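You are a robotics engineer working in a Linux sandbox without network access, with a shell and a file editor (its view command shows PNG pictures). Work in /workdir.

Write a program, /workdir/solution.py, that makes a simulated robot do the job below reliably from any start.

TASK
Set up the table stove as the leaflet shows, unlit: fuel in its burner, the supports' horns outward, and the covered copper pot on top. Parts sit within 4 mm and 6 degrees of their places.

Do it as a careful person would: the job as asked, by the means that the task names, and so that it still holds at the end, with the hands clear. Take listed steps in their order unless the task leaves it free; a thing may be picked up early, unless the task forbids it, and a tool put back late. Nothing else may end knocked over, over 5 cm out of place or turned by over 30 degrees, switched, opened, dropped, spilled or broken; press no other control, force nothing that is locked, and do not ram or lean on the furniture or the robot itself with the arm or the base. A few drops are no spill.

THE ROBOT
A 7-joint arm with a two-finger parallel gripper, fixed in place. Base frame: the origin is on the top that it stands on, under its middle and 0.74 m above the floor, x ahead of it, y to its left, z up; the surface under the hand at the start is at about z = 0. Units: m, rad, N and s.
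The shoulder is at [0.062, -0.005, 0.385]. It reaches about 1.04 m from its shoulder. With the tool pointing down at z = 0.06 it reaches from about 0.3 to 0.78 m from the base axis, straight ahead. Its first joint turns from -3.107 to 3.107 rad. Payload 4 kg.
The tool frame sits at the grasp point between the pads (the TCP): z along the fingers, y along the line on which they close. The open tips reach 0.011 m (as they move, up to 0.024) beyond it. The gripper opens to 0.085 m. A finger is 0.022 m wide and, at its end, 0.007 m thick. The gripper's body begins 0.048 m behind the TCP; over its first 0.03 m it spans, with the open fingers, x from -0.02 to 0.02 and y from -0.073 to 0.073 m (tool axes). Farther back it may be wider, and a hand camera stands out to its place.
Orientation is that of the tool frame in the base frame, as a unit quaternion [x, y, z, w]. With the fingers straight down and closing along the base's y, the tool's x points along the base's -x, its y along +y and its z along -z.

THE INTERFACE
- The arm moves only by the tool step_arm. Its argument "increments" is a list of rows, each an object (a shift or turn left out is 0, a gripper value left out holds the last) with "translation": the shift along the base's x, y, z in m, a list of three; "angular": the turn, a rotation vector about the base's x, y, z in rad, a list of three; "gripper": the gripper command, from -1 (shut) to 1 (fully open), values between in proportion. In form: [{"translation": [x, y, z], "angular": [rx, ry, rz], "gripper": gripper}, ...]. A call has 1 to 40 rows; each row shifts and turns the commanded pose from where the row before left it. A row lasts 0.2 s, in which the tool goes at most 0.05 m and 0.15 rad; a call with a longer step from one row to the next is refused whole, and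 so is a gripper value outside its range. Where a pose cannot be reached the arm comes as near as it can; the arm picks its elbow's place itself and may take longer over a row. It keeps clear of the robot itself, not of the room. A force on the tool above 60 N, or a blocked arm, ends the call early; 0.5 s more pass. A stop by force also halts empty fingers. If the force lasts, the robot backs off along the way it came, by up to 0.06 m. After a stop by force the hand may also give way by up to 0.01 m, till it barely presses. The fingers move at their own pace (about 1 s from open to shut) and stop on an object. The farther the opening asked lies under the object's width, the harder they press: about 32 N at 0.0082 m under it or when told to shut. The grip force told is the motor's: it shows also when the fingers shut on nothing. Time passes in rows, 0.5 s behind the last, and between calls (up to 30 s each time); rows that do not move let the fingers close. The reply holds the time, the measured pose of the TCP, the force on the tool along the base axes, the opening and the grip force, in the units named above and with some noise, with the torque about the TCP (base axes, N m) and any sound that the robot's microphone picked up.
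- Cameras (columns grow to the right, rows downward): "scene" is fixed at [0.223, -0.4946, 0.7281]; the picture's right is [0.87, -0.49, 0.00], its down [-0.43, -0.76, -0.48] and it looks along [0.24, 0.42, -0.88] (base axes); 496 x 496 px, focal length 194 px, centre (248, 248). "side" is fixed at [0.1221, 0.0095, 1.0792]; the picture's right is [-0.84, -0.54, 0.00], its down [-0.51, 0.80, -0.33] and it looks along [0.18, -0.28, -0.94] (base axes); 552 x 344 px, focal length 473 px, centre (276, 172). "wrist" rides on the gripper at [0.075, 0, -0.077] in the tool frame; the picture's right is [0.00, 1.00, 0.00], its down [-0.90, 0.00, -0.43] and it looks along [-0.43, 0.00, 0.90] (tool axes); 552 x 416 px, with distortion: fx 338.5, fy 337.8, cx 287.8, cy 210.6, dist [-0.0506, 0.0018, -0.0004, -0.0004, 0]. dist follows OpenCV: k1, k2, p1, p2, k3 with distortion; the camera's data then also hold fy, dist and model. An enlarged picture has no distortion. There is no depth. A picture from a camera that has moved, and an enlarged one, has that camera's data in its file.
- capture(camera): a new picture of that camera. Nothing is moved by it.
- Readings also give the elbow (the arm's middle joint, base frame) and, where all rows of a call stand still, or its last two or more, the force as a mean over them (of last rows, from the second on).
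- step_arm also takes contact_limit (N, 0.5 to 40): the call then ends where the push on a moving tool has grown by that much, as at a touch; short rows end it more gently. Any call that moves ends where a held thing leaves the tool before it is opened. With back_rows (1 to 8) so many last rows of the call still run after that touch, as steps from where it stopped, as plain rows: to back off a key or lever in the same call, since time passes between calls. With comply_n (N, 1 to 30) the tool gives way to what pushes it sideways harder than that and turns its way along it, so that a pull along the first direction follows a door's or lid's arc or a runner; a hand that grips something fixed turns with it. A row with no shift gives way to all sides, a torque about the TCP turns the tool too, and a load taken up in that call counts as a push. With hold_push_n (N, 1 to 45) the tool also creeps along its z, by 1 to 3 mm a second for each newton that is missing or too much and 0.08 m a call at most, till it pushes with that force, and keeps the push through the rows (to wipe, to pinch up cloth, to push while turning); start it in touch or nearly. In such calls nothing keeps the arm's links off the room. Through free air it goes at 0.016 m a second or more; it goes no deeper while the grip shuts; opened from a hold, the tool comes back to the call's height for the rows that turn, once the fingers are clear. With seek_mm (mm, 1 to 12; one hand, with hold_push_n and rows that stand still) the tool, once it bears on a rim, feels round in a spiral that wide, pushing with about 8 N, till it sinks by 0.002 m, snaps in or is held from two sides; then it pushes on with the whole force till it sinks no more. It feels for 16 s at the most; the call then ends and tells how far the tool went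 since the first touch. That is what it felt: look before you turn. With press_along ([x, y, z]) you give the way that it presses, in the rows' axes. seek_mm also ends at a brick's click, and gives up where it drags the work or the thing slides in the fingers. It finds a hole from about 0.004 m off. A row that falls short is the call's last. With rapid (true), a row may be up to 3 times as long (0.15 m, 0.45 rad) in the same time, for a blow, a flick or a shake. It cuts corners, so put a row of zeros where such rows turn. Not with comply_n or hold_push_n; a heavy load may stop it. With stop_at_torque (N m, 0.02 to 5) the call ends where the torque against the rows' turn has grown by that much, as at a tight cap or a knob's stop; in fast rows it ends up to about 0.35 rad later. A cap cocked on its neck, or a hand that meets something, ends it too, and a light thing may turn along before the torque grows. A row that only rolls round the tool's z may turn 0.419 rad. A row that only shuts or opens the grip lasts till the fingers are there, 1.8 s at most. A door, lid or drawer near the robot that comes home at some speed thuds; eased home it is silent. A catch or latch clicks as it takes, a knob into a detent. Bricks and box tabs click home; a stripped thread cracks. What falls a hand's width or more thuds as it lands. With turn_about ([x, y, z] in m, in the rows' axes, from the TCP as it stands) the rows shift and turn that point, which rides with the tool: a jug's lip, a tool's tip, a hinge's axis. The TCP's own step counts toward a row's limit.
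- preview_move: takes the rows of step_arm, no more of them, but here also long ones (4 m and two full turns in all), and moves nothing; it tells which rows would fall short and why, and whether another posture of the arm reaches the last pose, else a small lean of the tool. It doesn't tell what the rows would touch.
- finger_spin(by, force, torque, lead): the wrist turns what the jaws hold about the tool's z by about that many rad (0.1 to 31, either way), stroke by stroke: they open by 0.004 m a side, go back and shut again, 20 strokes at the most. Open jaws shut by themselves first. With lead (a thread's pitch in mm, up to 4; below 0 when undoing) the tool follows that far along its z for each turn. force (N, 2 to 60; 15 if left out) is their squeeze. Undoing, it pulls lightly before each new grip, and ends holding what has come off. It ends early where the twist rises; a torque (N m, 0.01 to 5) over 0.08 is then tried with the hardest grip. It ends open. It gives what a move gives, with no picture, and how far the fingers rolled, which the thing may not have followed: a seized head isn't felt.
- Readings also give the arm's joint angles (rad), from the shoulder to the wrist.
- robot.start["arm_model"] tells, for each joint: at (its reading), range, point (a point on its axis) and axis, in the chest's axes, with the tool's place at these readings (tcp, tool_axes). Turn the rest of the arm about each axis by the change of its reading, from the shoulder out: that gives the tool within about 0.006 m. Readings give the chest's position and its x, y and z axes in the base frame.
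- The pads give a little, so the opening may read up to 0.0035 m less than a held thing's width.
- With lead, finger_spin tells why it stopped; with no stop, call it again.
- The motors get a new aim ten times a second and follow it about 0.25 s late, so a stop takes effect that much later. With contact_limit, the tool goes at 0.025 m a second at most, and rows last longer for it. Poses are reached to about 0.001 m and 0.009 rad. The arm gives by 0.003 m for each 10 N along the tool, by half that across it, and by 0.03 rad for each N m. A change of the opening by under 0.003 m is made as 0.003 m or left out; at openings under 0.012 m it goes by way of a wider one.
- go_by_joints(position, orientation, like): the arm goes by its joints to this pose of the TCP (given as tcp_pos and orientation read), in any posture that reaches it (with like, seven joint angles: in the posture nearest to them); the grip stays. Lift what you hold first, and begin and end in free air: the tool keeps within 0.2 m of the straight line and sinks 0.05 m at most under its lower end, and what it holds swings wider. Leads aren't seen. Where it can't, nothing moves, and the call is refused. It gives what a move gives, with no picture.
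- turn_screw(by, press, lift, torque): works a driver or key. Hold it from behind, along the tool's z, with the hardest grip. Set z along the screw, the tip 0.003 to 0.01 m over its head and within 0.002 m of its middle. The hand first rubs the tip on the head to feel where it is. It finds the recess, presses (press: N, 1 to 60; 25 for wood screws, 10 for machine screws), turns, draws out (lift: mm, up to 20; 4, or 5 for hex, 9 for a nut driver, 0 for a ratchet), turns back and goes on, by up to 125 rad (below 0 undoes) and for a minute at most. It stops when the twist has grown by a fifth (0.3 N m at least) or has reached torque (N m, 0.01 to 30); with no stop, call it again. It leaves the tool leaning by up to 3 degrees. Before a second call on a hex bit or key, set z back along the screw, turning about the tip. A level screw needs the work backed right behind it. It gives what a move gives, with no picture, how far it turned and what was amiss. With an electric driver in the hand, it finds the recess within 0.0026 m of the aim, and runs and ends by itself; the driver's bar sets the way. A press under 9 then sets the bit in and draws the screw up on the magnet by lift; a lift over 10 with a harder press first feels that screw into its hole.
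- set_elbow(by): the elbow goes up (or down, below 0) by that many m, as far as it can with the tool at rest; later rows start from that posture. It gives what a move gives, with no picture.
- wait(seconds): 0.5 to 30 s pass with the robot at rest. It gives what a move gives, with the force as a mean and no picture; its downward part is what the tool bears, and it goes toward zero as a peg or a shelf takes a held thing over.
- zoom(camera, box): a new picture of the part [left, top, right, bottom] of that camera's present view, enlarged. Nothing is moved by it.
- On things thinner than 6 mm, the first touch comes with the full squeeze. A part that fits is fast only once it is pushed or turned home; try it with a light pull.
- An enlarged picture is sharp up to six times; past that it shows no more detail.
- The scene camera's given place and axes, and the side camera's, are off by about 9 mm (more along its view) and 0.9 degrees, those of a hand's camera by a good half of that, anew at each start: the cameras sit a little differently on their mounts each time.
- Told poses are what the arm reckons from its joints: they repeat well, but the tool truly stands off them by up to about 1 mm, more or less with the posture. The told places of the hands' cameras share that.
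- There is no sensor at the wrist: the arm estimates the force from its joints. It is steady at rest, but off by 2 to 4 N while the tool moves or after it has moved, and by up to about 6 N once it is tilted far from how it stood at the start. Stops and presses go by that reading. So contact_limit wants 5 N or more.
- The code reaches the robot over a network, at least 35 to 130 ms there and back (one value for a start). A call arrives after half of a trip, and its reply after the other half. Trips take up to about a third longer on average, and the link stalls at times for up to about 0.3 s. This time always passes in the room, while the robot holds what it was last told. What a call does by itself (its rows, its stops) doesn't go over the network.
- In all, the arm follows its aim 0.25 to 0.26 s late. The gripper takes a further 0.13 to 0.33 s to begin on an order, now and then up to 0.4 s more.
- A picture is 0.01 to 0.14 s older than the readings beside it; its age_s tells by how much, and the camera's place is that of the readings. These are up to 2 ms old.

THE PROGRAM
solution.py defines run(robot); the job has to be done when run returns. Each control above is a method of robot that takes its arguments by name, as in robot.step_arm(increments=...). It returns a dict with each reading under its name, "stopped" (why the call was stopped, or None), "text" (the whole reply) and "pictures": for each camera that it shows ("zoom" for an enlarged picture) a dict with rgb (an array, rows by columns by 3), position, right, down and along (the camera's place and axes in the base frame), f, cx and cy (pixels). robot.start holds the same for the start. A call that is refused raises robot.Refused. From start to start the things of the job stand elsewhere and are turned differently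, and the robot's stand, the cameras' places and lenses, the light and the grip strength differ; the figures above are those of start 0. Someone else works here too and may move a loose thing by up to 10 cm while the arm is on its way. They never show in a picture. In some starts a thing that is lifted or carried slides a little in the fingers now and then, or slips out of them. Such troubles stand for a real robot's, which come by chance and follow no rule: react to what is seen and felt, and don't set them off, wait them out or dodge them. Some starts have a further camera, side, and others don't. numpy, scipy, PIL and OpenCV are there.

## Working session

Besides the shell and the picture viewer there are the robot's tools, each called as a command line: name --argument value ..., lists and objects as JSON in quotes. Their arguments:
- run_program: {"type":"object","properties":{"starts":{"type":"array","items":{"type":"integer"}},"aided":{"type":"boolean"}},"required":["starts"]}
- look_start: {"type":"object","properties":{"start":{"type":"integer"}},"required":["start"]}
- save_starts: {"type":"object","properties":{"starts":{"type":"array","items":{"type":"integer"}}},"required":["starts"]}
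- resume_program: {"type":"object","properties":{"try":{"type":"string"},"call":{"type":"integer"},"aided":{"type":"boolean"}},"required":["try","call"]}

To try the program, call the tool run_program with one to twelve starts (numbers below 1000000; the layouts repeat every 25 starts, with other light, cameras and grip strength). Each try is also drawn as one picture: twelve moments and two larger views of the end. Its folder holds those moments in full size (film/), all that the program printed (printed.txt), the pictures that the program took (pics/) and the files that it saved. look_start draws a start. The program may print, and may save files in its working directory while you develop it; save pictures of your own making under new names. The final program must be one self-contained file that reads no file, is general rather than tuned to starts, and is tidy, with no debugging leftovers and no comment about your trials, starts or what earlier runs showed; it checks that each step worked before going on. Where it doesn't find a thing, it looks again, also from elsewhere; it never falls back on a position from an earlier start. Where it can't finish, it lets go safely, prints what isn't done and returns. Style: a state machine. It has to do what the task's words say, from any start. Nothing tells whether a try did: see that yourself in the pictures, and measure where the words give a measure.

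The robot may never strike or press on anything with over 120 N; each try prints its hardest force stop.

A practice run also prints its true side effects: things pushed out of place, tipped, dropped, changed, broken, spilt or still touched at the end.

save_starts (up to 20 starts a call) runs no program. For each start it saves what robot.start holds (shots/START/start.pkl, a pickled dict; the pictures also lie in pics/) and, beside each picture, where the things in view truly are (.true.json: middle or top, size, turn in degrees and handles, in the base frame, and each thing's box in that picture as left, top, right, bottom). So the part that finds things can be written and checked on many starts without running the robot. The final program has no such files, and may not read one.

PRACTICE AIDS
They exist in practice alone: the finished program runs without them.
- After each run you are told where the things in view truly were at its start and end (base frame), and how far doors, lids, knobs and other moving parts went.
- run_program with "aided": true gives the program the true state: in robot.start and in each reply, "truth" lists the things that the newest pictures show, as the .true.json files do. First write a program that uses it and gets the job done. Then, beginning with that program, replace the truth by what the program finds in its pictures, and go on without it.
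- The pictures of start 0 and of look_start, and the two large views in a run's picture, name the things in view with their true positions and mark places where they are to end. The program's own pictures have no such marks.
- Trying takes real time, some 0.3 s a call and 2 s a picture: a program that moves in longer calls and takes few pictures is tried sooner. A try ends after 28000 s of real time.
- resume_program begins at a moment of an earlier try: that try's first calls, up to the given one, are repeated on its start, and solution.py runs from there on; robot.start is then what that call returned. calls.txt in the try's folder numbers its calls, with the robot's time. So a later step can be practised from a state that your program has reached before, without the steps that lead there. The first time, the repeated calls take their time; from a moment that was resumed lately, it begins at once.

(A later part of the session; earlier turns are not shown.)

```bash
cd /workdir && cat src/d_vision.py
```

```text
# ---------------------------------------------------------------- pictures

# Each material's shades as (middle, spread) of log(red / green), log(blue / green) and log(green), less the table's.
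SHADES = {
    'table': [((0.0, 0.0, -0.1), (0.06, 0.07, 0.9))],
    'paper': [((0.14, 0.08, 0.2), (0.07, 0.09, 0.7))],
    'steel': [((0.14, 0.11, 0.1), (0.09, 0.11, 1.2)), ((0.06, 0.17, 0.1), (0.07, 0.1, 1.1))],
    'iron': [((0.17, 0.05, -0.85), (0.08, 0.1, 0.75)), ((0.18, -0.1, -1.5), (0.2, 0.24, 0.55)),
             ((0.08, 0.12, -0.7), (0.07, 0.08, 0.4))],
    'pink': [((0.57, 0.22, -0.3), (0.2, 0.15, 1.2))],
    'brass': [((0.35, -1.0, -0.6), (0.22, 0.6, 1.6))],
    'copper': [((0.59, -0.29, -0.5), (0.13, 0.15, 1.1)), ((0.85, -0.55, -1.3), (0.33, 0.35, 0.9))],
    'beech': [((0.39, -0.25, -0.55), (0.1, 0.17, 1.1))],
    'walnut': [((0.41, -0.05, -0.85), (0.16, 0.16, 0.55))],
}
SURE, GOOD, LIKELY, FAIR, POOR, FAINT = 0.7, 0.55, 0.45, 0.35, 0.25, 0.18  # how well a thing matches a picture
TABLE_GREEN = (-0.13, -0.15, 4.8)
RAY_STEPS = np.concatenate([np.arange(1, 40, 1.5), 40 * 1.05 ** np.arange(44)])


def shades_of(rgb):
    logs = np.log(rgb + 4)
    return np.stack([logs[..., 0] - logs[..., 1], logs[..., 2] - logs[..., 1], logs[..., 1]], -1)


def table_shade(rgb, known):
    """The shade of the table top: the picture's commonest green like the known one, or under any colour cast."""
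    expected, leeway = (np.float32(TABLE_GREEN), 0.12) if known is None else (known, 0.03)
    shades = shades_of(cv2.blur(rgb, (5, 5)))[::5, ::5].reshape(-1, 3)
    casts = np.array(list(itertools.product(np.linspace(-2, 2, 13), np.linspace(-2, 2, 7))))
    tints = expected[:2] + casts @ [(leeway, -leeway), (0.025, 0.025)]
    near = (length(shades[:, :2] - tints[:, None]) < 0.05) & (shades[:, 2] > expected[2] - 1)
    best = near[np.argmax(near.sum(1) * np.exp(-0.5 * length(casts) ** 2))]
    return np.median(shades[best], 0) if best.mean() > 0.08 else expected


def told_pose(picture):
    axes = np.stack([picture[name] for name in ('right', 'down', 'along')], 1)
    return at(*np.multiply(picture['position'], 1000)) @ turn(*Rotation.from_matrix(axes).as_rotvec())


class View:
    """One picture. For the hand's camera: with the tool's pose, the camera's pose on it and the fingers' opening."""

    def __init__(self, picture, table=None, tool=None, camera=None, width=OPEN):
        self.rgb = cv2.GaussianBlur(picture['rgb'].astype(np.float32), (0, 0), 0.7)
        self.size = np.array(self.rgb.shape[1::-1])
        self.focal = np.array([picture['f'], picture.get('fy', picture['f'])])
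        self.centre = np.array([picture['cx'], picture['cy']]) - 0.5
        self.bend = picture.get('dist', np.zeros(5))
        self.pose = told_pose(picture) if tool is None else tool @ camera
        self.tool, self.width = tool, width
        self.table = table_shade(self.rgb, table)
        self.grain = max(float(np.median(length(self.rgb[:, 1:] - self.rgb[:, :-1]))), 1.1)
        self.heed = np.ones(self.rgb.shape[:2], np.float32)
        self.bare = self.heed.copy()
        self.maps = {}

    @property
    def eye(self):
        return self.pose[:3, 3]

    def pixels(self, points, pose=None):
        seen = apply(inverse(self.pose if pose is None else pose), points)
        depth = np.maximum(seen[..., 2], 1)
        x, y = np.clip(seen[..., 0] / depth, -1.6, 1.6), np.clip(seen[..., 1] / depth, -1.6, 1.6)
        k1, k2, p1, p2, _ = self.bend
        square = x * x + y * y
        gain = 1 + square * (k1 + k2 * square) + 2 * (p2 * x + p1 * y)
        return np.stack([x * gain + p2 * square, y * gain + p1 * square], -1) * self.focal + self.centre

    def frames(self, pixels):
        return ((pixels >= 3) & (pixels < self.size - 4)).all(-1)

    def in_line(self, point, height):
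        """The point at this height that the picture shows at the same place."""
        return point + (self.eye - point) * (height - point[2]) / (self.eye[2] - point[2])

    def pixel_size(self, point):
        return length(point - self.eye) / self.focal[0]

    def shows(self, points, things):
        """Which points lie in the picture, hidden neither by these things nor by the fingers."""
        shown = self.frames(self.pixels(points))
        start = points[shown]
        way, far = unit(self.eye - start), length(self.eye - start)
        free = np.ones(len(start), bool)
        for thing in things:
            foot = np.clip(((thing.middle - start) * way).sum(1), 0, far)
            near = np.flatnonzero(free & (length(start + foot[:, None] * way - thing.middle) < thing.shape.reach + 2))
            steps = RAY_STEPS[RAY_STEPS < foot[near].max(initial=0) + thing.shape.reach]
            steps = np.minimum(steps, far[near, None] - 40)
            gaps = thing.distance(start[near, None] + way[near, None] * steps[..., None])
            free[near] = (gaps > np.minimum(0.04 * steps, 1.5) - 0.35).all(1)
        if self.tool is not None:
            steps = np.minimum(np.arange(45, 140, 3), far[:, None])
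            rays = apply(inverse(self.tool), self.eye - way[:, None] * steps[..., None])
            free &= finger_distance(rays, self.width).min(1, initial=np.inf) > 1.5
        shown[shown] = free
        return shown

    def within(self, points, margin=0):
        """Which pixels lie within the outline of these points."""
        outline, mask = cv2.convexHull(self.pixels(points).round().astype(np.int32)), np.zeros(self.heed.shape, np.uint8)
        cv2.fillConvexPoly(mask, outline, 1)
        return cv2.polylines(mask, [outline], True, 1, 2 * margin + 1) > 0

    def muting(self, things, *covers):
        """A copy of the view that pays no heed to these things, where the covers leave them in sight."""
        view = copy.copy(self)
        view.heed, view.bare = self.heed.copy(), self.bare.copy()
        view.maps = {key: image for key, image in self.maps.items() if key in SHADES}
        for thing in things:
            for solid in thing.shape.solids:
                view.bare[self.within(apply(thing.pose, solid.corners(10)))] = 0
            points, normals, _ = self.edge_points(thing, [*covers, *(other for other in things if other is not thing)])
            reach = normals[:, ::-1] * [1, -1] * 3 * max(1, thing.shape.radius / 60)
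            lines = np.stack([self.pixels(points) - reach, self.pixels(points) + reach], 1)
            cv2.polylines(view.heed, lines.round().astype(np.int32), False, 0, 4)
            for hole in thing.shape.holes:
                cv2.fillConvexPoly(view.heed, self.pixels(apply(thing.pose, hole)).round().astype(np.int32), 0)
        return view

    def sample(self, image, pixels):
        pixels = pixels.astype(np.float32)
        if not pixels.size:
            return np.zeros(pixels.shape[:-1] + image.shape[2:])
        return cv2.remap(image, pixels[..., 0], pixels[..., 1], cv2.INTER_LINEAR, borderMode=cv2.BORDER_REPLICATE)

    def likeness(self, material):
        """How much each pixel looks like the material, from 0 to 1."""
        if material not in self.maps:
            shades = shades_of(cv2.GaussianBlur(self.rgb, (0, 0), 0.8)) - self.table
            apart = np.min([(((shades - np.float32(middle)) / np.float32(spread)) ** 2).sum(-1)
                            for middle, spread in SHADES[material]], 0)
            self.maps[material] = 1 / (1 + np.minimum(apart, 100) ** 3)
        return self.maps[material]

    def edginess(self, slack):
        """How clear an edge lies within `slack` pixels of each pixel, for eight directions laid side by side."""
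        if slack not in self.maps:
            across, down = (cv2.Sobel(self.rgb, -1, dx, dy, scale=1 / 8) for dx, dy in ((1, 0), (0, 1)))
            slopes = np.array([length(across * np.float32(np.cos(a)) + down * np.float32(np.sin(a)))
                               for a in np.arange(8) * np.pi / 8])
            clear = np.maximum(slopes - 1.5 * np.roll(slopes, 4, 0), 0) / (slopes + 2 * self.grain) * self.heed
            spread = np.ones((slack + 1, slack + 1), np.uint8)
            self.maps[slack] = np.hstack([cv2.GaussianBlur(cv2.dilate(layer, spread), (0, 0), slack / 2) for layer in clear])
        return self.maps[slack]

    def novelty(self, material, ground, fixtures):
        """How much each pixel looks like the rim of a new thing of this material, on the ground or on a muted thing."""
        slope = np.hypot(*(length(cv2.Sobel(self.rgb, -1, dx, dy, scale=1 / 8)) for dx, dy in ((1, 0), (0, 1))))
        colour = np.maximum(cv2.erode(self.likeness(material), np.ones((2, 2))), 0.15 * self.bare)
        fingers = [apply(self.tool, box_points(*box, 50) * [1, side, 1]) for box in finger_boxes(self.width) for side in (1, -1)]
        hidden = [self.within(points, 5) for points in fingers + [fixture.corners for fixture in fixtures]]
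        rims = np.clip(slope / self.grain / 2 - 1, 0, 1) * self.heed * cv2.dilate(colour, np.ones((6, 6)))
        return rims * self.within(ground) * ~np.any(hidden, 0)

    def edge_points(self, thing, others):
        """Visible points on a thing's edges: their places, their normals in the picture and their weights."""
        step = 5 * max(1, thing.shape.radius / 60) * self.pixel_size(thing.middle)
        edges = carry_edges(thing.pose, thing.shape.edges(apply(inverse(thing.pose), self.eye), step))
        edges = edges[self.shows(edges[:, :3], [thing, *others])]
        along = self.pixels(edges[:, :3] + edges[:, 3:] / 2) - self.pixels(edges[:, :3] - edges[:, 3:] / 2)
        heed = np.maximum(self.sample(self.heed, self.pixels(edges[:, None, :3]))[:, 0], 0.25)
        return edges[:, :3], unit(along)[:, ::-1] * [1, -1], np.minimum(length(along) / 5, 1) * heed

    def edge_scores(self, points, normals, weights, slack):
        """For each of several placings of a thing's edge points, how much of an edge lies near them."""
        layer = np.round(np.arctan2(normals[:, 1], normals[:, 0]) / (np.pi / 8)) % 8
        pixels = self.pixels(points)
        edges = self.sample(self.edginess(slack), pixels + layer[:, None] * [self.size[0], 0]) * self.frames(pixels)
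        return edges @ weights / (weights.sum() + 3)

    def match(self, points, normals, window):
        """For each edge point the likeliest edge in the picture along its normal: how far off, and how surely one."""
        steps = np.arange(-window - 1, window + 1.01, 0.5)
        line = self.pixels(points)[:, None] + steps[:, None] * normals[:, None]
        along = (normals[:, ::-1] * [1, -1])[:, None]
        profile = sum(self.sample(self.rgb, line + k * along) for k in (-2, -1, 0, 1, 2)) / 5
        slope = length(profile[:, 2:] - profile[:, :-2])
        before, here, after, steps = slope[:, :-2], slope[:, 1:-1], slope[:, 2:], steps[2:-2]
        peaks = (here > before) & (here >= after) & (self.sample(self.heed, line[:, 2:-2]) > 0.5)
        appeal = np.sqrt(here) * np.exp(-0.5 * (steps / (0.6 * window)) ** 2) * peaks
        best = np.arange(len(points)), appeal.argmax(1)
        fraction = (before[best] - after[best]) / np.minimum(before[best] - 2 * here[best] + after[best], -1e-6)
        sureness = np.clip(here[best] / self.grain / 2 - 0.5, 0, 1) * (appeal[best] > 0)
        return steps[best[1]] + 0.25 * np.clip(fraction, -1, 1), sureness

    def correspondences(self, thing, others, window):
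        points, normals, weights = self.edge_points(thing, others)
        away, sureness = self.match(points, normals, window)
        return points, normals, self.pixels(points) + away[:, None] * normals, weights * sureness

    def patches(self, thing, others):
        """Visible points on a thing's faces, by material, and on the ground close round it."""
        groups = [(material, apply(thing.pose, skin)) for material, skin in thing.shape.skins]
        groups = [(material, points[thing.distance(points + 2 * unit(self.eye - points)) > 1]) for material, points in groups]
        corners = apply(thing.pose, thing.shape.outline)
        ground = corners + unit((corners - thing.middle) * [1, 1, 0]) * max(5, thing.shape.reach / 8)
        ground[:, 2] = corners[:, 2].min() + 0.5
        groups.append((None, ground))
        shown = self.shows(np.vstack([points for _, points in groups]), [thing, *others])
        shown = np.split(shown, np.cumsum([len(points) for _, points in groups]))
        return [(material, points[mask]) for (material, points), mask in zip(groups, shown)]

    def colour_match(self, thing, others, shifts=np.zeros((1, 3))):
        """For each shift of the thing: how far its faces have their colour, and how far the ground round it has, too."""
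        *faces, (_, ground) = self.patches(thing, others)
        inside = np.hstack([self.sample(self.likeness(material), self.pixels(points + shifts[:, None]))
                            for material, points in faces])
        around = self.pixels(ground + shifts[:, None])
        outside = self.sample(self.likeness(thing.shape.material), around) * self.sample(self.bare, around)
        return inside.sum(1) / (inside.shape[1] + 3), outside.sum(1) / (outside.shape[1] + 3)

    def edge_match(self, thing, others):
        """The share of a thing's visible edges that the picture has."""
        points, normals, weights = self.edge_points(thing, others)
        away, sureness = self.match(points, normals, 2.5)
        return (weights * sureness / (1 + (away / 1.2) ** 4)).sum() / (weights.sum() + 3)

    def share_in_sight(self, thing, others):
        corners = apply(thing.pose, thing.shape.outline)
        return self.shows(corners + [0, 0, 1], others).mean()


# ---------------------------------------------------------------- fitting shapes to pictures

def robust_solve(misses, weights, start, spread, scale):
    """The parameters, in units of their expected `spread` about zero, that make the misses (pixels) small."""
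    spread, scaled = np.asarray(spread, float), np.array(start, float)
    free = np.flatnonzero(spread)
    for _ in range(4):
        miss = misses(scaled * spread)
        slopes = np.stack([(misses((scaled + 1e-3 * np.eye(len(spread))[k]) * spread) - miss) / 1e-3 for k in free], 1)
        trust = weights / (1 + (miss / scale) ** 2) ** 2 / (4 * scale ** 2)
        scaled[free] -= np.linalg.solve(slopes.T @ (slopes * trust[:, None]) + np.eye(len(free)),
                                        slopes.T @ (miss * trust) + scaled[free])
    return scaled


def fit(views, thing, others, pivot, spread, windows=(6, 4, 2.5, 2)):
    """Moves a thing, in the axes of `pivot` and by about `spread`, till its edges lie on those in the views."""
    own, scaled = inverse(pivot) @ thing.pose, np.zeros(6)
    for window in windows:
        found = [view.correspondences(thing, others, window) for view in views]
        local = [apply(own @ inverse(thing.pose), points) for points, *_ in found]

        def misses(six):
            moved = pivot @ offset(six)
            return np.concatenate([((view.pixels(apply(moved, points)) - goals) * normals).sum(1)
                                   for view, points, (_, normals, goals, _) in zip(views, local, found)])

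        scaled = robust_solve(misses, np.concatenate([f[3] for f in found]), scaled, spread, window / 3)
        thing.pose = pivot @ offset(scaled * spread) @ own
    return thing


def calibrate(views, base, camera):
    """Refines the camera's pose on the hand and the base's place together, from views of the base from several sides."""
    spread = np.array([5, 5, 15, 0.01, 0.01, 0.01, 10, 10, 0, 0, 0, 0.1])
    begun, scaled = base.pose, np.zeros(12)
    for window in (3, 2.5, 2, 2):
        found = [view.correspondences(base, [], window) for view in views]
        local = [apply(inverse(base.pose), points) for points, *_ in found]

        def misses(both):
            mounted, place = camera @ offset(both[:6]), begun @ offset(both[6:])
            return np.concatenate([((view.pixels(apply(place, points), view.tool @ mounted) - goals) * normals).sum(1)
                                   for view, points, (_, normals, goals, _) in zip(views, local, found)])

        for scale in (8, 3, window / 3):
            scaled = robust_solve(misses, np.concatenate([f[3] for f in found]), scaled, spread, scale)
        base.pose = begun @ offset((scaled * spread)[6:])
        for view in views:
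            view.pose = view.tool @ camera @ offset((scaled * spread)[:6])
    return camera @ offset((scaled * spread)[:6])


def square_grid(half, step):
    steps = np.arange(-int(half / step), int(half / step) + 1) * step
    return np.stack(np.broadcast_arrays(steps[:, None], steps, 0.0), -1)


def peaks(appeal, spots, apart, least, count):
    found = []
    while len(found) < count and appeal.max() > least:
        found.append(spots[np.unravel_index(appeal.argmax(), appeal.shape)])
        appeal = np.where(length(spots - found[-1]) < apart, 0, appeal)
    return found


def candidates(view, thing, centre, reach, count):
    """The spots within reach of the centre where a patch of the thing's colour and size lies, best first."""
    shape, cell = thing.shape, max(thing.shape.reach / 12, 3)
    faces = apply(thing.pose, shape.skins[0][1]) - thing.middle * [1, 1, 0]
    faces = faces[thing.distance(faces + thing.middle * [1, 1, 0] + [0, 0, 2]) > 1]
    radii = length(square_grid(1.25 * shape.reach + 2 * cell, cell))
    inner = np.histogram(length(faces[:, :2]), np.arange(0, radii.max() + 2 * cell, cell))[0]
    inner = cv2.blur((inner / (np.arange(len(inner)) + 0.5))[(radii / cell).astype(int)], (2, 2))
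    outer = 1.0 * ((inner < 0.05 * inner.max()) & (radii < 1.25 * length(faces[:, :2]).max() + 2 * cell))
    spots = square_grid(reach + shape.reach, cell) + [*centre[:2], faces[:, 2].mean()]
    pixels = view.pixels(spots)
    colour = np.where(view.frames(pixels), view.sample(view.likeness(shape.material), pixels), 0.2)
    appeal = cv2.filter2D(colour, -1, inner / inner.sum() - outer / outer.sum())
    appeal[length(spots[..., :2] - centre[:2]) > reach] = 0
    return peaks(appeal, spots, 0.7 * shape.reach, 0.15, count)


def suspects(view, novelty, shape, centre, reach):
    """The spots, a little above the table, round which the view shows most that is new, over the size of the shape."""
    spots = square_grid(reach, 2) + [*centre[:2], 10]
    pixels = view.pixels(spots)
    appeal = cv2.GaussianBlur(view.sample(novelty, pixels) * view.frames(pixels), (0, 0), 0.3 * shape.reach)
    appeal[appeal < cv2.dilate(appeal, np.ones((5, 5)))] = 0
    return peaks(appeal, spots, shape.reach, max(0.015, 0.4 * appeal.max()), 3)


def guesses(view, thing, others, spot, leeway, count):
    """The likeliest turns and places of a thing that rests as it does now, within `leeway` of the spot."""
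    shape = thing.shape
    step = max(shape.reach / 12, 1.5 * view.pixel_size(spot))
    shifts = square_grid(leeway, step).reshape(-1, 3)
    slack = 2 if step < 3 * view.pixel_size(spot) else 4
    period = shape.period if abs(thing.pose[2, 2]) > 0.99 else 2 * np.pi
    turns = np.arange(0, period + 1e-6, 1.5 * step / shape.reach)
    found = []
    for angle in turns:
        trial = Thing(shape, at(*spot) @ turn(z=angle) @ at(*-thing.middle[:2]) @ thing.pose)
        points, normals, weights = view.edge_points(trial, others)
        inside, outside = view.colour_match(trial, others, shifts)
        scores = view.edge_scores(points + shifts[:, None], normals, weights, slack) + inside - outside
        found.append((scores.max(), angle, at(*shifts[scores.argmax()]) @ trial.pose))
    best = []
    for _, angle, pose in sorted(found, key=first, reverse=True):
        if len(best) < count and all(abs(wrap((angle - other) * 2 * np.pi / period)) > 1 for other, _ in best):
            best.append((angle, pose))
    return [pose for _, pose in best]


def slipped_poses(view, thing, others, grip, sags):
    """The likeliest poses of a thing that may have slid down and swung between the pads, whose axes `grip` gives."""
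    points, normals, weights = view.edge_points(thing, others)
    points, normals, weights = (values[::len(points) // 90 + 1] for values in (points, normals, weights))
    shifts = np.array(list(itertools.product([0], (-1, 0, 1), np.arange(-6, 19, 1.0))))
    found = []
    for swing, sag in itertools.product(np.arange(-33, 34, 1.5) * DEG, sags):
        turned = turn(sag, swing) @ inverse(grip)
        scores = view.edge_scores(apply(grip, apply(turned, points) + shifts[:, None]), normals, weights, 4)
        found += [(scores[k], grip @ at(*shifts[k]) @ turned @ thing.pose) for k in np.argsort(-scores)[:4]]
    best = []
    for _, pose in sorted(found, key=first, reverse=True):
        if len(best) < 8 and not any(alike(pose, other, 2, 2.5 * DEG) for other in best):
            best.append(pose)
    return best


def fit_held(view, part, others, pads, by_wall):
    """Corrects the pose of a part between the pads. It counts as slid or swung only where the picture plainly says so."""
    grip = pads @ turn(y=np.arctan2(-pads[2, 0], -pads[2, 2]))
    seating = np.array([0.3, 0.8, 0.3, 0.02, 0, 0.02])

    def refined(pose, spread):
        thing = fit([view], Thing(part.shape, pose), others, grip, spread, (5, 3, 2))
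        return view.edge_match(thing, others), thing.pose

    kept, pose = refined(part.pose, seating)
    trials = [pose]
    if kept < 0.8:
        trials += slipped_poses(view, Thing(part.shape, pose), others, grip, np.arange(-3, 4, 1.5) * DEG if by_wall else [0])
    slid, moved = max((refined(trial, seating + [0, 0, 1, 0, 0.03, 0]) for trial in trials), key=first)
    part.pose = moved if slid > kept + 0.1 else pose
    fit_held.log = kept, slid, moved
    return max(kept, slid)


def settle(view, thing, others, leeway=6.0):
    """Slides and turns a resting thing onto its edges in the view. Tells how well it then matches, from 0 to 1."""
    widest = np.clip(leeway / view.pixel_size(thing.middle), 3, 14)
    turning = 0 if thing.shape.period == 0 and abs(thing.pose[2, 2]) > 0.99 else leeway / thing.shape.reach
    fit([view], thing, others, at(*thing.middle), [leeway, leeway, 0, 0, 0, turning], np.geomspace(widest, 2, 4))
    return agreement(view, thing, others)


def agreement(view, thing, others):
    inside, _ = view.colour_match(thing, others)
    return view.edge_match(thing, others) * min(1.5 * inside[0], 1)


def examine(view, shape, rest, others, spots, leeway):
    """Looks near the spots for a shape that rests in this way, at any turn. Gives how good the best match is, and the thing."""
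    best = 0, None
    for spot in spots:
        for pose in guesses(view, Thing(shape, rest), others, spot * [1, 1, 0], leeway * shape.reach, 2):
            thing = Thing(shape, pose)
            quality = settle(view, thing, others, max(shape.reach / 12, 3))
            quality *= min(view.share_in_sight(thing, others) / 0.6, 1)
            if quality > best[0]:
                best = quality, thing
        if best[0] > SURE:
            break
    return best


def detect(view, shape, rest, others, centre, reach):
    return examine(view, shape, rest, others, candidates(view, Thing(shape, rest), centre, reach, 3), 0.4)


def locate(views, sightings, others):
    """Fits what single views suggest to them all: resting as it was seen or, if that is plainly better, leaning.

    Gives how well each trial matches, and the thing.
    """

    def refined(thing, leaning, windows=(9, 6, 4, 2.5, 2)):
        spread = [8, 8, 10, 0.25, 0.25, 0.15] if leaning else [6, 6, 0, 0, 0, 0.15]
        trial = fit(views, Thing(thing.shape, thing.pose), others, at(*thing.middle), spread, windows)
        gap = min(trial.bottom, *(other.distance(trial.corners).min() for other in others))
        doubt = 0.07 * leaning + 0.03 * max(abs(gap) - 2, 0)
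        weights = [view.share_in_sight(trial, others) + 0.2 for view in views]
        return np.average([agreement(view, trial, others) for view in views], weights=weights) - doubt, trial, leaning

    def tipped(view, thing, axes, lift=0):
        pose = at(*thing.middle) @ axes @ at(*-thing.middle) @ thing.pose
        height = thing.middle[2] + thing.bottom - Thing(thing.shape, pose).bottom + lift
        return Thing(thing.shape, at(*view.in_line(thing.middle, height) - thing.middle) @ pose)

    found = [refined(thing, False) for _, _, thing in sightings]
    if max(found, key=first)[0] < SURE:
        leans = [(turn(*0.35 * direction), 0) for direction in circle(1, 0, 1)[:, :3]] + [(UPRIGHT, 0), (UPRIGHT, 20)]
        found += [refined(tipped(view, thing, *lean), True) for _, view, thing in sightings[:4] for lean in leans]
    _, best, leaning = max(found, key=first)
    if best.shape is SUPPORT:
        found += [refined(tipped(views[0], best, turn(*np.pi * axis)), leaning, (4, 2.5, 2)) for axis in best.pose[:3, :3].T]
    return [entry[:2] for entry in found]


def detect_leaflet(views, base):
    """The leaflet's board near the base: paper all over its face, and none before it or beside it."""
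    foot, top = np.insert(LEAFLET.solids[0].outline[[0, 2]], 1, 0, 1)
    face = [foot + (top - foot) * up + (0, y, 0) for up in (0.03, 0.2, 0.45, 0.7, 0.97) for y in np.linspace(-202, 202, 7)]
    around = [foot + (-10, y, 0) for y in np.linspace(-200, 200, 14)]
    around += [foot + (top - foot) * up + (0, y, 0) for up in np.linspace(0, 0.9, 7) for y in (-220, 220)]
    points = np.array(face + around)
    worth = np.repeat([(1, -2), (-1, 0.1)], [len(face), len(around)], 0)

    def best_of(origin, turns, shifts, blur):
        images = [cv2.blur(np.dstack([view.likeness('paper'), view.likeness('table')]), (blur, blur)) for view in views]
        found = []
        for angle in turns:
            axes, scores = origin @ turn(z=angle), 0
            for view, image in zip(views, images):
                pixels = view.pixels(apply(axes, points + shifts[:, None]))
                scores = scores + ((view.sample(image, pixels) * worth).sum(-1) * view.frames(pixels)).sum(-1)
            scores = np.where(apply(axes, shifts) @ axes[:3, 0] > 400, scores, 0)
            found.append((scores.max(), axes @ at(*shifts[scores.argmax()])))
        return max(found, key=first)

    behind = square_grid(200, 15).reshape(-1, 3) * [1, 2, 0] + [360, 0, 0]
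    _, pose = best_of(base.pose, np.arange(0, 360, 5) * DEG, behind, 15)
    _, pose = best_of(pose, np.arange(-8, 9, 2) * DEG, square_grid(40, 4).reshape(-1, 3) * [1, 3, 0], 7)
    score, pose = best_of(pose, np.arange(-2, 3) * DEG, square_grid(12, 3).reshape(-1, 3), 5)
    return Thing(LEAFLET, pose) if score > 10 else None
```

```bash
cd /workdir && cat src/e_plan.py
```

```text
# ---------------------------------------------------------------- the leaflet's steps

@dataclasses.dataclass(frozen=True)
class Step:
    """How one part is held and where it goes. Heights of the grip count from the part's underside."""
    shape: Shape
    seats: list            # its poses on the stove that will do
    entry: float           # how far above its seat it begins to go in
    caught: float          # how far above its seat it is surely in
    play: float            # how far off the middle it may be held as it goes in
    width: float           # between the pads, holding it
    opening: float         # between the pads, before and after
    pinch: float           # the height of the middle of the grip
    tips: float            # the least height of the finger tips
    wall: float = 0.0      # the radius of the wall that it is held by, if it is
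    flare: float = 0.0     # how far that wall leans out
    tilts: tuple = (0, 12, 22, 32, 42)
    yaws: tuple = tuple(range(0, 360, 15))


def turned_seats(height, yaws=range(0, 360, 15)):
    return [at(z=height) @ turn(z=yaw * DEG) for yaw in yaws]


BY_EDGES = Step(SUPPORT, STOVE_SLOTS, entry=15.5, caught=7, play=0.4, width=32, opening=48, pinch=68, tips=58, yaws=(90, 270))
BY_FACES = dataclasses.replace(BY_EDGES, width=6.5, opening=26, yaws=(0, 180))
STEPS = [
    Step(CUP, turned_seats(34), entry=7, caught=3, play=0.7, width=50, opening=70, pinch=18, tips=10),
    Step(BLOCK, turned_seats(43.5), entry=15, caught=7, play=0.9, width=37, opening=56, pinch=23, tips=17),
    Step(SPREADER, turned_seats(34), entry=30, caught=3, play=0.6, width=70, opening=OPEN, pinch=26, tips=14),
    *[BY_EDGES] * 4,
    Step(RING, turned_seats(96.3), entry=10, caught=3, play=0.7, width=16, opening=38, pinch=8, tips=2,
         wall=62, tilts=(0, 10, 20)),
    Step(POT, turned_seats(101, (90, 270)), entry=9.5, caught=4, play=0.8, width=5, opening=30, pinch=44, tips=30,
         wall=70, flare=10.5 * DEG, tilts=(0, 12, 22, 32)),
    Step(LID, turned_seats(150), entry=7, caught=3, play=0.8, width=30, opening=56, pinch=26.5, tips=16),
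]
APPROACH = 70.0
NUDGES = [(0, 0), (0, 0), (0, 2), (0, -2), (1.5, 0), (-1.5, 0), (0, 4), (0, -4)]


# ---------------------------------------------------------------- grasps and ways

def grasps(step, tilts, pinch):
    """Tool poses, in the part's frame, that hold it."""
    for tilt in sorted({side * tilt * DEG for tilt in tilts for side in (1, -1)}):
        depth = np.clip((step.pinch - step.tips - 11 * abs(np.sin(tilt))) / max(np.cos(tilt), 0.5), 4, 15)
        behind = at(z=depth - tip_reach(step.width))
        for yaw in np.multiply(step.yaws, DEG):
            if step.wall:
                for side in (1, -1):
                    yield turn(z=yaw) @ at(step.wall, 0, pinch) @ turn(y=step.flare) @ facing(side * np.pi / 2, tilt) @ behind
            else:
                yield at(z=pinch) @ facing(yaw, tilt) @ behind


def fallen_grasps(step, part):
    """Grasps for a part that has fallen over, as deep as the ground under it allows."""
    for share in (1, 0.75, 0.5):
        for grasp in grasps(step, range(0, 181, 15), share * step.pinch):
            pose = part.pose @ grasp
            if pose[2, 2] < -0.45 and abs(pose[2, 1]) < (0.72 if step.shape is SUPPORT else 0.1):
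                deep = pose @ at(z=6)
                lift = max(part.bottom + 1.5 - apply(deep, hand_points(round(step.width)))[:, 2].min(), 0)
                if lift < 16:
                    yield inverse(part.pose) @ at(z=lift) @ deep


def touches(part):
    """Tool poses at which the shut fingers' tips bear on the part's top, and what each costs."""
    for along in (0, -0.3, 0.3, -0.6, 0.6):
        spot = (part.middle + along * part.shape.reach * part.pose[:3, 2]) * [1, 1, 0]
        plumb = spot + np.outer(np.arange(0, 150), [0, 0, 1])
        for top in plumb[part.distance(plumb) < 0.5][-1:]:
            for yaw, tilt in itertools.product(np.arange(0, 360, 30) * DEG, np.array([0, 15, -15, 30, -30, 45, -45]) * DEG):
                yield 3 * abs(along), at(*top) @ at(z=11 * abs(np.sin(tilt))) @ facing(yaw, tilt) @ at(z=-tip_reach(0))


def ways_out(part, things):
    """Shifts over the table that are free for the part, and what each costs: the more room they win, the less."""

    def room(shift):
        points = apply(part.pose, part.shape.outline) + shift
        return np.min([thing.distance(points) for thing in things], 0)

    for shift in circle(60, 0, 24)[:, :3]:
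        if min(room(share * shift).min() for share in (0.15, 0.3, 0.5, 0.75, 1)) > min(room(0).min(), 2) - 2:
            out_of_reach = abs(length((part.middle + shift - SHOULDER_POINT)[:2]) - 450)
            yield (out_of_reach / 4 - np.minimum(room(shift), 100).mean() - min(room(shift).min(), 50)) / 10, shift


def resting_places(shape, ways, hold, spots):
    """Poses in which a held part can be left on the table, and what each costs.

    Upright is best; else it should lie across the arm's reach, where the hand can lean along it.
    """
    square = turn(z=-np.arctan2(hold[1, 1], hold[1, 0]))
    for spot, rest, yaw, side in itertools.product(spots, ways, np.arange(0, 360, 30) * DEG, (0, np.pi)):
        laid = Thing(shape, turn(z=yaw) @ rest @ turn(z=side) @ square)
        pose = at(*(spot - laid.middle)[:2], -laid.bottom) @ laid.pose
        yield 10 * between(pose[:3, 2], [0, 0, 1]) + 4 * abs(pose[:2, 2] @ unit(spot - SHOULDER_POINT)[:2]), pose


def clearance(points, things):
    """How near the points come to the things and to the table, up to 40 mm; the last axis but one is searched."""
    gaps = np.minimum(points[..., 2], 40.0)
    for thing in things:
        near = length(points - thing.middle) < thing.shape.reach + 40
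        if near.any():
            gaps[near] = np.minimum(gaps[near], thing.distance(points[near]))
    return gaps.min(-1)


def along_way(points, start, end):
    """The tool's points at poses between two that lie close together."""
    count = int(length(end[:3, 3] - start[:3, 3]) / 8) + 2
    return np.linspace(apply(start, points), apply(end, points), count)


def contortion(joints):
    """What a posture costs: an elbow off to the side, a wrist bent backward, and joints near their ends."""
    return 2 * abs(joints[2]) + 1.5 * (joints[5] < 0) + 4 * np.maximum(0.25 - spare(joints)[[1, 3, 5, 6]], 0).sum()


def awkwardness(pose, joints, before):
    """What a pose costs: the way to it, a leaning hand, and the posture."""
    return 0.4 * np.abs(joints - before).max() + 6 * between(pose[:3, 2], [0, 0, -1]) ** 2 + contortion(joints)


def cheapest(options, rate, enough):
    """The option with the least sum of its own cost, given beside it, and of a further one that is slow to reckon.

    The search ends once `enough` options have proved possible.
    """
    best, least = None, np.inf
    for cost, option in sorted(options, key=first):
        if cost >= least or not enough:
            break
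        cost += rate(option)
        enough -= cost < np.inf
        if cost < least:
            best, least = option, cost
    return best, least


def tightness(gap, least):
    return np.inf if gap < least else 12 / (gap + 2)


def plan_route(arm, goal, points, things, floor):
    """Poses that lead the tool's points to the goal, clear of the things and, between the ends, above the floor."""

    def gaps_along(poses):
        joints = [arm.joints if pose is arm.pose else posture(pose) for pose in poses]
        if any(angles is None for angles in joints):
            return np.array([40, -np.inf, 40])
        way = np.vstack([np.linspace(a, b, int(np.abs(b - a).max() / 0.035) + 2) for a, b in zip(joints, joints[1:])])
        return clearance(np.array([np.vstack([apply(tool_pose(angles), points), elbow_points(angles)]) for angles in way]), things)

    def is_clear(poses, wanted):
        gaps = gaps_along(poses)
        return gaps.min() > min(wanted, gaps[0], gaps[-1]) - 2

    def toward_free_ring(pose, pull, radius):
        return at(*pull * unit(around_arm(radius, azimuth(pose[:3, 3])) - pose[:3, 3] * [1, 1, 0])) @ pose

    def climb(pose, height):
        """From a pose up to the height: straight, aslant, or first out from under what overhangs it."""
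        lift = height - apply(pose, points)[:, 2].min()
        if lift < 4:
            return [pose]
        aside = [toward_free_ring(pose, pull, 450) for pull in (0, 25, 50, 100)]
        ways = [[pose, at(z=lift) @ low] for low in aside] + [[pose, low, at(z=lift) @ low] for low in aside[1:]]
        ways = [(way, gaps_along(way)) for way in ways if posture(way[-1]) is not None]
        return next((way for wanted in (22, 8) for way, gaps in ways
                     if gaps[-1] > wanted and gaps.min() > min(wanted / 2, gaps[0]) - 2), None)

    def crossing(start, end, pull):
        joints = arm.joints if start is arm.pose else posture(start)
        change = posture(end) - joints
        count = int(max(abs(change[0]) / 1.0, abs(change[3]) / 0.6, pull > 0)) + 1
        poses = [toward_free_ring(tool_pose(joints + change * k / count), pull, 300) for k in range(1, count)]
        for pose, height in zip(poses, np.linspace(start[2, 3], end[2, 3], count + 1)[1:]):
            pose[2, 3] = max(pose[2, 3], height)
        return [start, *(pose for pose in poses if posture(pose) is not None), end]

    if posture(goal) is None:
        return None
    if length(goal[:2, 3] - arm.pose[:2, 3]) < 50 and is_clear([arm.pose, goal], 15):
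        return [goal]
    for height in floor + np.array([0, 25, 50, 90, 140, 200]):
        up, down = climb(arm.pose, height), climb(goal, height)
        for pull in (0, 90) if up and down else ():
            across = crossing(up[-1], down[-1], pull)
            if is_clear(across, 22):
                return up[1:] + across[1:-1] + down[::-1]
    return None
```

```bash
cd /workdir && sed -n 1,300p src/f_job.py
```

```text
# ---------------------------------------------------------------- the job

PATIENCE = 12


class Job:
    """The state machine. Each state is a method that returns the next one."""

    def __init__(self, robot):
        self.arm = Arm(robot)
        self.camera = inverse(self.arm.pose) @ told_pose(robot.start['pictures']['wrist'])
        self.fixed_cameras = [name for name in robot.start['pictures'] if name != 'wrist']
        self.ahead = azimuth(self.arm.pose[:3, 3])
        self.table, self.views = None, []
        self.stand = Thing(STAND, UPRIGHT)
        self.fixtures = [self.stand, Thing(POST, at(-48, 172))]
        self.stove = self.rack = self.leaflet = None
        self.loose, self.bare_spots = {}, []
        self.full_slots, self.taken_seats = list(RACK_SLOTS), []
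        self.steps = list(STEPS)
        self.centre = np.eye(4)
        self.part = self.hold = self.last_seen = None
        self.setbacks = self.misses = 0
        self.barred = []

    def run(self):
        state, last_resorts = self.survey, iter([self.put_aside, self.let_down, self.back_off])
        while state:
            try:
                state = state()
            except (Trouble, ValueError, self.arm.robot.Refused) as trouble:
                print(f'{state.__name__}: {trouble}')
                self.setbacks += getattr(trouble, 'weight', 1)
                state = self.recover if self.setbacks < PATIENCE else next(last_resorts, None)
        print('Not done: ' + ', '.join(step.shape.name for step in self.steps) if self.steps else 'The stove is set up.')

    # ------------------------------------------------------------ what is known of the room

    @property
    def step(self):
        return self.steps[0]

    @property
    def from_rack(self):
        """Whether the step's part still stands in the holder."""
        return self.step.shape is SUPPORT and len(self.full_slots) == sum(step.shape is SUPPORT for step in self.steps)

    @property
    def source(self):
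        """The thing that the step's part is, or stands in."""
        return self.rack if self.from_rack else self.loose.get(self.step.shape)

    @source.setter
    def source(self, thing):
        if self.from_rack:
            self.rack = thing
        else:
            self.loose[self.step.shape] = thing

    def movables(self, *but):
        return [thing for thing in (self.rack, *self.loose.values()) if thing and thing not in but]

    def things(self, *but):
        return [thing for thing in (*self.fixtures, self.stove) if thing and thing not in but] + self.movables(*but)

    def others(self, thing):
        """All that may hide a thing, the part in the hand included."""
        held = [self.part] if self.hold is not None and thing is not self.part else []
        return self.things(thing) + held

    def seats(self):
        """The part's poses on the stove that will do and are still free."""
        return [seat for seat in self.step.seats if all(seat is not taken for taken in self.taken_seats)]

    def seat_of(self, part):
        """The seat in which the part sits, if there is one."""
        pose, turning = inverse(self.stove.pose) @ part.pose, 5 if part.shape.period else 9
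        return next((seat for seat in self.seats()
                     if alike(pose, seat, 3.5, turning * DEG) and pose[2, 2] > np.cos(5 * DEG)), None)

    def table_spot(self, point, margin):
        """The nearest spot of the table that lies this far in from its edges."""
        inset = np.array([margin, margin, 0])
        seen = np.clip(apply(inverse(self.leaflet.pose), point), TABLE_LOW + inset, TABLE_HIGH - inset)
        return apply(self.leaflet.pose, seen)

    def is_on_table(self, point, margin=0):
        return length((self.table_spot(point, margin) - point)[:2]) < 1

    def joints_at(self, pose):
        """The joints for a pose, unless the elbow has no room there or the arm has been stopped on its way to it."""
        joints = posture(pose)
        if joints is None or any(alike(pose, other, 80, 0.6) for other in self.barred):
            return None
        return joints if clearance(elbow_points(joints), self.fixtures) > 15 else None

    def tool_points(self):
        points = hand_points(round(self.arm.width))
        if self.hold is None:
            return points
        return np.vstack([points, apply(self.hold, self.part.shape.corners[::3])])

    def is_gripping(self):
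        return self.arm.squeeze > 5 and abs(self.arm.width - self.step.width) < min(3.5, self.step.width / 2)

    def height_over(self, target):
        return (self.arm.pose @ self.hold - target)[2, 3]

    # ------------------------------------------------------------ moving

    def travel(self, goal):
        floor = 110 if self.hold is None else 72
        route = plan_route(self.arm, goal, self.tool_points(), self.things(), floor)
        if route is None:
            raise Trouble('no clear way')
        for pose in route:
            self.arm.swing(pose)
            self.mind_grip()
            if self.arm.stopped:
                self.barred += [pose, goal]
                raise Trouble(self.arm.stopped, 4)

    def slide(self, goal, pace=15.0):
        self.arm.slide(goal, pace)
        if self.arm.stopped:
            raise Trouble(self.arm.stopped)
        self.mind_grip()

    def mind_grip(self):
        if self.hold is not None and not self.is_gripping():
            raise Trouble(f'the {self.step.shape.name} has slipped')

    def lower(self, depth, push):
        self.arm.slide(at(z=-depth) @ self.arm.pose, pace=3, contact_limit=push)

    def let_go(self):
        self.last_seen, self.hold = apply(self.arm.pose @ self.hold, self.part.shape.middle), None
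        self.arm.grip(self.step.opening)
        self.slide(self.arm.pose @ at(z=-APPROACH))

    def put_down(self):
        """Leaves the held part on a bare spot of the table."""
        rest, _ = self.plan_rest(self.hold, self.arm.joints, self.things(), 8)
        if rest is None:
            raise Trouble(f'no place to put the {self.step.shape.name} down')
        self.travel(at(z=45) @ rest @ inverse(self.hold))
        self.lower(52, 8)
        self.source = Thing(self.step.shape, rest)
        self.let_go()

    # ------------------------------------------------------------ looking

    def look(self):
        view = View(self.arm.picture('wrist'), self.table, self.arm.pose, self.camera, self.arm.width)
        if self.table is None:
            self.table = view.table
        self.views = self.views[-11:] + [view]
        if self.hold is not None:
            self.part.pose = self.arm.pose @ self.hold
        return view

    def look_at(self, target, distance, spin=None, slant=0):
        """A picture of a point. In degrees, `spin` asks for the camera's side from straight outward, `slant` from plumb."""
        options, things = [], self.things()
        for own_spin, own_slant in itertools.product(range(-150, 151, 30), (-25, -13, 0, 13, 25, 37)):
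            turned = facing(azimuth(target) + own_spin * DEG, (CAMERA_LEAN - own_slant) * DEG)
            camera = turned @ self.camera
            pose = at(*(target - distance * (camera[:3, 2] - 0.08 * camera[:3, 1]) - camera[:3, 3])) @ turned
            joints = self.joints_at(pose)
            if joints is not None:
                cost = 0.5 * np.abs(joints - self.arm.joints).max() if spin is None else abs(own_spin - spin) / 30
                hidden = clearance(target - np.outer(np.arange(35, distance, 8), camera[:3, 2]), things) < 6
                options.append((cost + abs(own_slant - slant) / 12 + 2 * abs(joints[2]) + (joints[5] < 0) + 2.5 * hidden, pose))
        pose, _ = cheapest(options, lambda pose: tightness(clearance(apply(pose, self.tool_points()), things), 30), 4)
        if pose is None:
            raise Trouble('no place to look from')
        self.travel(pose)
        return self.look()

    def best_detection(self, views, shape, rest, centre, reach, but=None):
        best, others = (GOOD, None), self.others(but)
        for view in views:
            quality, thing = detect(view, shape, rest, others, centre, reach)
            if quality > best[0]:
                best = quality, thing
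                if quality > SURE and view.share_in_sight(thing, others) > 0.95:
                    break
        return best[1]

    def confirm(self, view, thing):
        """Whether a resting thing is seen at or near its place, which is then corrected."""
        turns = (0, -3.5, 3.5) if thing.shape is POT else (0,)
        trials = [Thing(thing.shape, thing.pose @ turn(z=angle * DEG)) for angle in turns]
        quality, trial = max(((settle(view, trial, self.others(thing), 6), trial) for trial in trials), key=first)
        if quality < GOOD:
            moved = self.best_detection([view], thing.shape, thing.pose, thing.middle, 140, thing)
            trial = moved or (trial if quality > FAIR else None)
        if trial:
            thing.pose = trial.pose
        return trial is not None

    def review(self, view, *but):
        """Follows those things in the view that have been moved."""
        for thing in self.movables(*but):
            if view.share_in_sight(thing, self.others(thing)) > 0.6:
                self.confirm(view, thing)

    def sightings(self, view, centre, reach):
        """What may be the step's source in a view: on the table, on the stove or in a slot. The likeliest comes first."""
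        shape, things, found = rack_with(self.full_slots) if self.from_rack else self.step.shape, self.things(), []
        poses = rests(shape, 0)
        if not self.from_rack:
            nooks = [self.stove.pose @ seat for seat in self.seats()[:4 if shape.period else 1]]
            poses += rests(shape, PLATE_TOP) + [at(z=nooks[0][2, 3] + self.step.caught)]
            if shape is SUPPORT and self.rack:
                nooks += [self.rack.pose @ slot for slot in RACK_SLOTS if all(slot is not full for full in self.full_slots)]
            found += [(settle(view, thing, things, 4), thing) for thing in (Thing(shape, nook) for nook in nooks)]
        table = apply(self.leaflet.pose, box_points(TABLE_LOW + [15, 15, 0], TABLE_HIGH, 60))
        new = suspects(view, view.novelty(shape.material, table, [self.stand, self.leaflet]), shape, centre, reach)
        for resting in (Thing(shape, pose) for pose in poses):
            spots = [] if shape is SUPPORT else candidates(view, resting, centre, reach, 3)
            spots += [view.in_line(spot, resting.middle[2]) for spot in new]
            spots = [spot for spot in spots if self.is_on_table(spot)
                     and (resting.bottom < 1 or length((spot - self.stove.middle)[:2]) < 110)]
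            found.append(examine(view, shape, resting.pose, things, spots, 0.5))
        return sorted(((quality, view, thing) for quality, thing in found if quality > FAINT), key=first, reverse=True)

    def inspect(self, view, centre, reach):
        """Looks closely, from two sides, at what is likeliest to be the step's source. Gives that source, if it is."""
        known = [self.stove, *self.movables()]
        views = [view.muting(known)]
        seen = self.sightings(views[0], centre, reach)
        if not seen:
            return None
        spot = seen[0][2].middle
        for spin in np.array([60, -60]) * np.sign(self.arm.joints[6]):
            views.append(self.look_at(spot, 260, spin, 37).muting(known))
            seen += self.sightings(views[-1], spot, 70)
        found = locate(views, sorted(seen, key=first, reverse=True)[:8], self.things())
        quality, thing = max(found, key=lambda entry: entry[0] * (1 + 0.05 * entry[1].pose[2, 2]))
        self.debug = found
        return thing if quality > LIKELY else None

    def measure_hold(self, view):
        """Fits the part in the hand, where it may have slid or swung between the pads. Tells how well it matches."""
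        pads = self.arm.pose @ at(z=tip_reach(self.arm.width) - 10)
        behind = [thing for thing in (self.stove, self.rack) if thing]
        match = fit_held(view.muting(behind, self.part), self.part, self.others(self.part), pads, self.step.wall)
        self.hold = inverse(self.arm.pose) @ self.part.pose
        return match

    def see_stove(self, view):
        """Where the stove appears in this view; the small errors that the picture has, it has for a held part, too."""
        seen, others = Thing(self.stove.shape, self.stove.pose), self.others(self.stove)
        fit([view], seen, others, seen.pose @ at(z=PLATE_TOP), [2, 2, 1, 0.004, 0.004, 0.01])
        if view.edge_match(seen, others) < FAIR:
            self.confirm(self.look_at(self.stove.middle, 420), self.stove)
            self.stove.pose = turned_like(self.stove.pose, seen.pose)
            raise Trouble('the stove is not where it was')
        return seen.pose

    # ------------------------------------------------------------ planning

    def choose_grasp(self, part):
        """The best grasp with which the part can be set in its place, or else stood upright, or else laid down anew."""
        aims = self.plan_place, functools.partial(self.plan_rest, upright=True), self.plan_rest
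        for plan_next, step in itertools.product(aims, (BY_EDGES, BY_FACES) if part.shape is SUPPORT else (self.step,)):
            self.steps[0] = step
            grasp = self.plan_grasp(part, plan_next)
            if grasp is not None:
                return grasp
        return None

    def plan_grasp(self, part, plan_next):
        step, things, others = self.step, self.things(), self.things(self.source)
        options = []
        for grasp in grasps(step, step.tilts, step.pinch) if part.pose[2, 2] > 0.85 else fallen_grasps(step, part):
            pose = part.pose @ grasp
            joints = self.joints_at(pose)
            if joints is not None:
                options.append((awkwardness(pose, joints, self.arm.joints), grasp))

        def rate(grasp):
            pose = part.pose @ grasp
            way = along_way(hand_points(round(step.opening)), pose @ at(z=-APPROACH), pose)
            if posture(pose @ at(z=-APPROACH)) is None or posture(at(z=60) @ pose) is None or clearance(way, things).min() < 1.5:
                return np.inf
            return tightness(clearance(way, others).min(), 1.5) + plan_next(inverse(grasp), posture(pose), others, 2)[1]

        return cheapest(options, rate, 14)[0]

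    def plan_drag(self, part):
        """Where to press on the part, and the shift that takes it into the open."""
        others, options = self.things(part), []
        shifts = [(cost, shift) for cost, shift in ways_out(part, others) if self.is_on_table(part.middle + shift, 60)]
        for cost, pose in touches(part):
            joints = self.joints_at(pose)
            if joints is not None:
```

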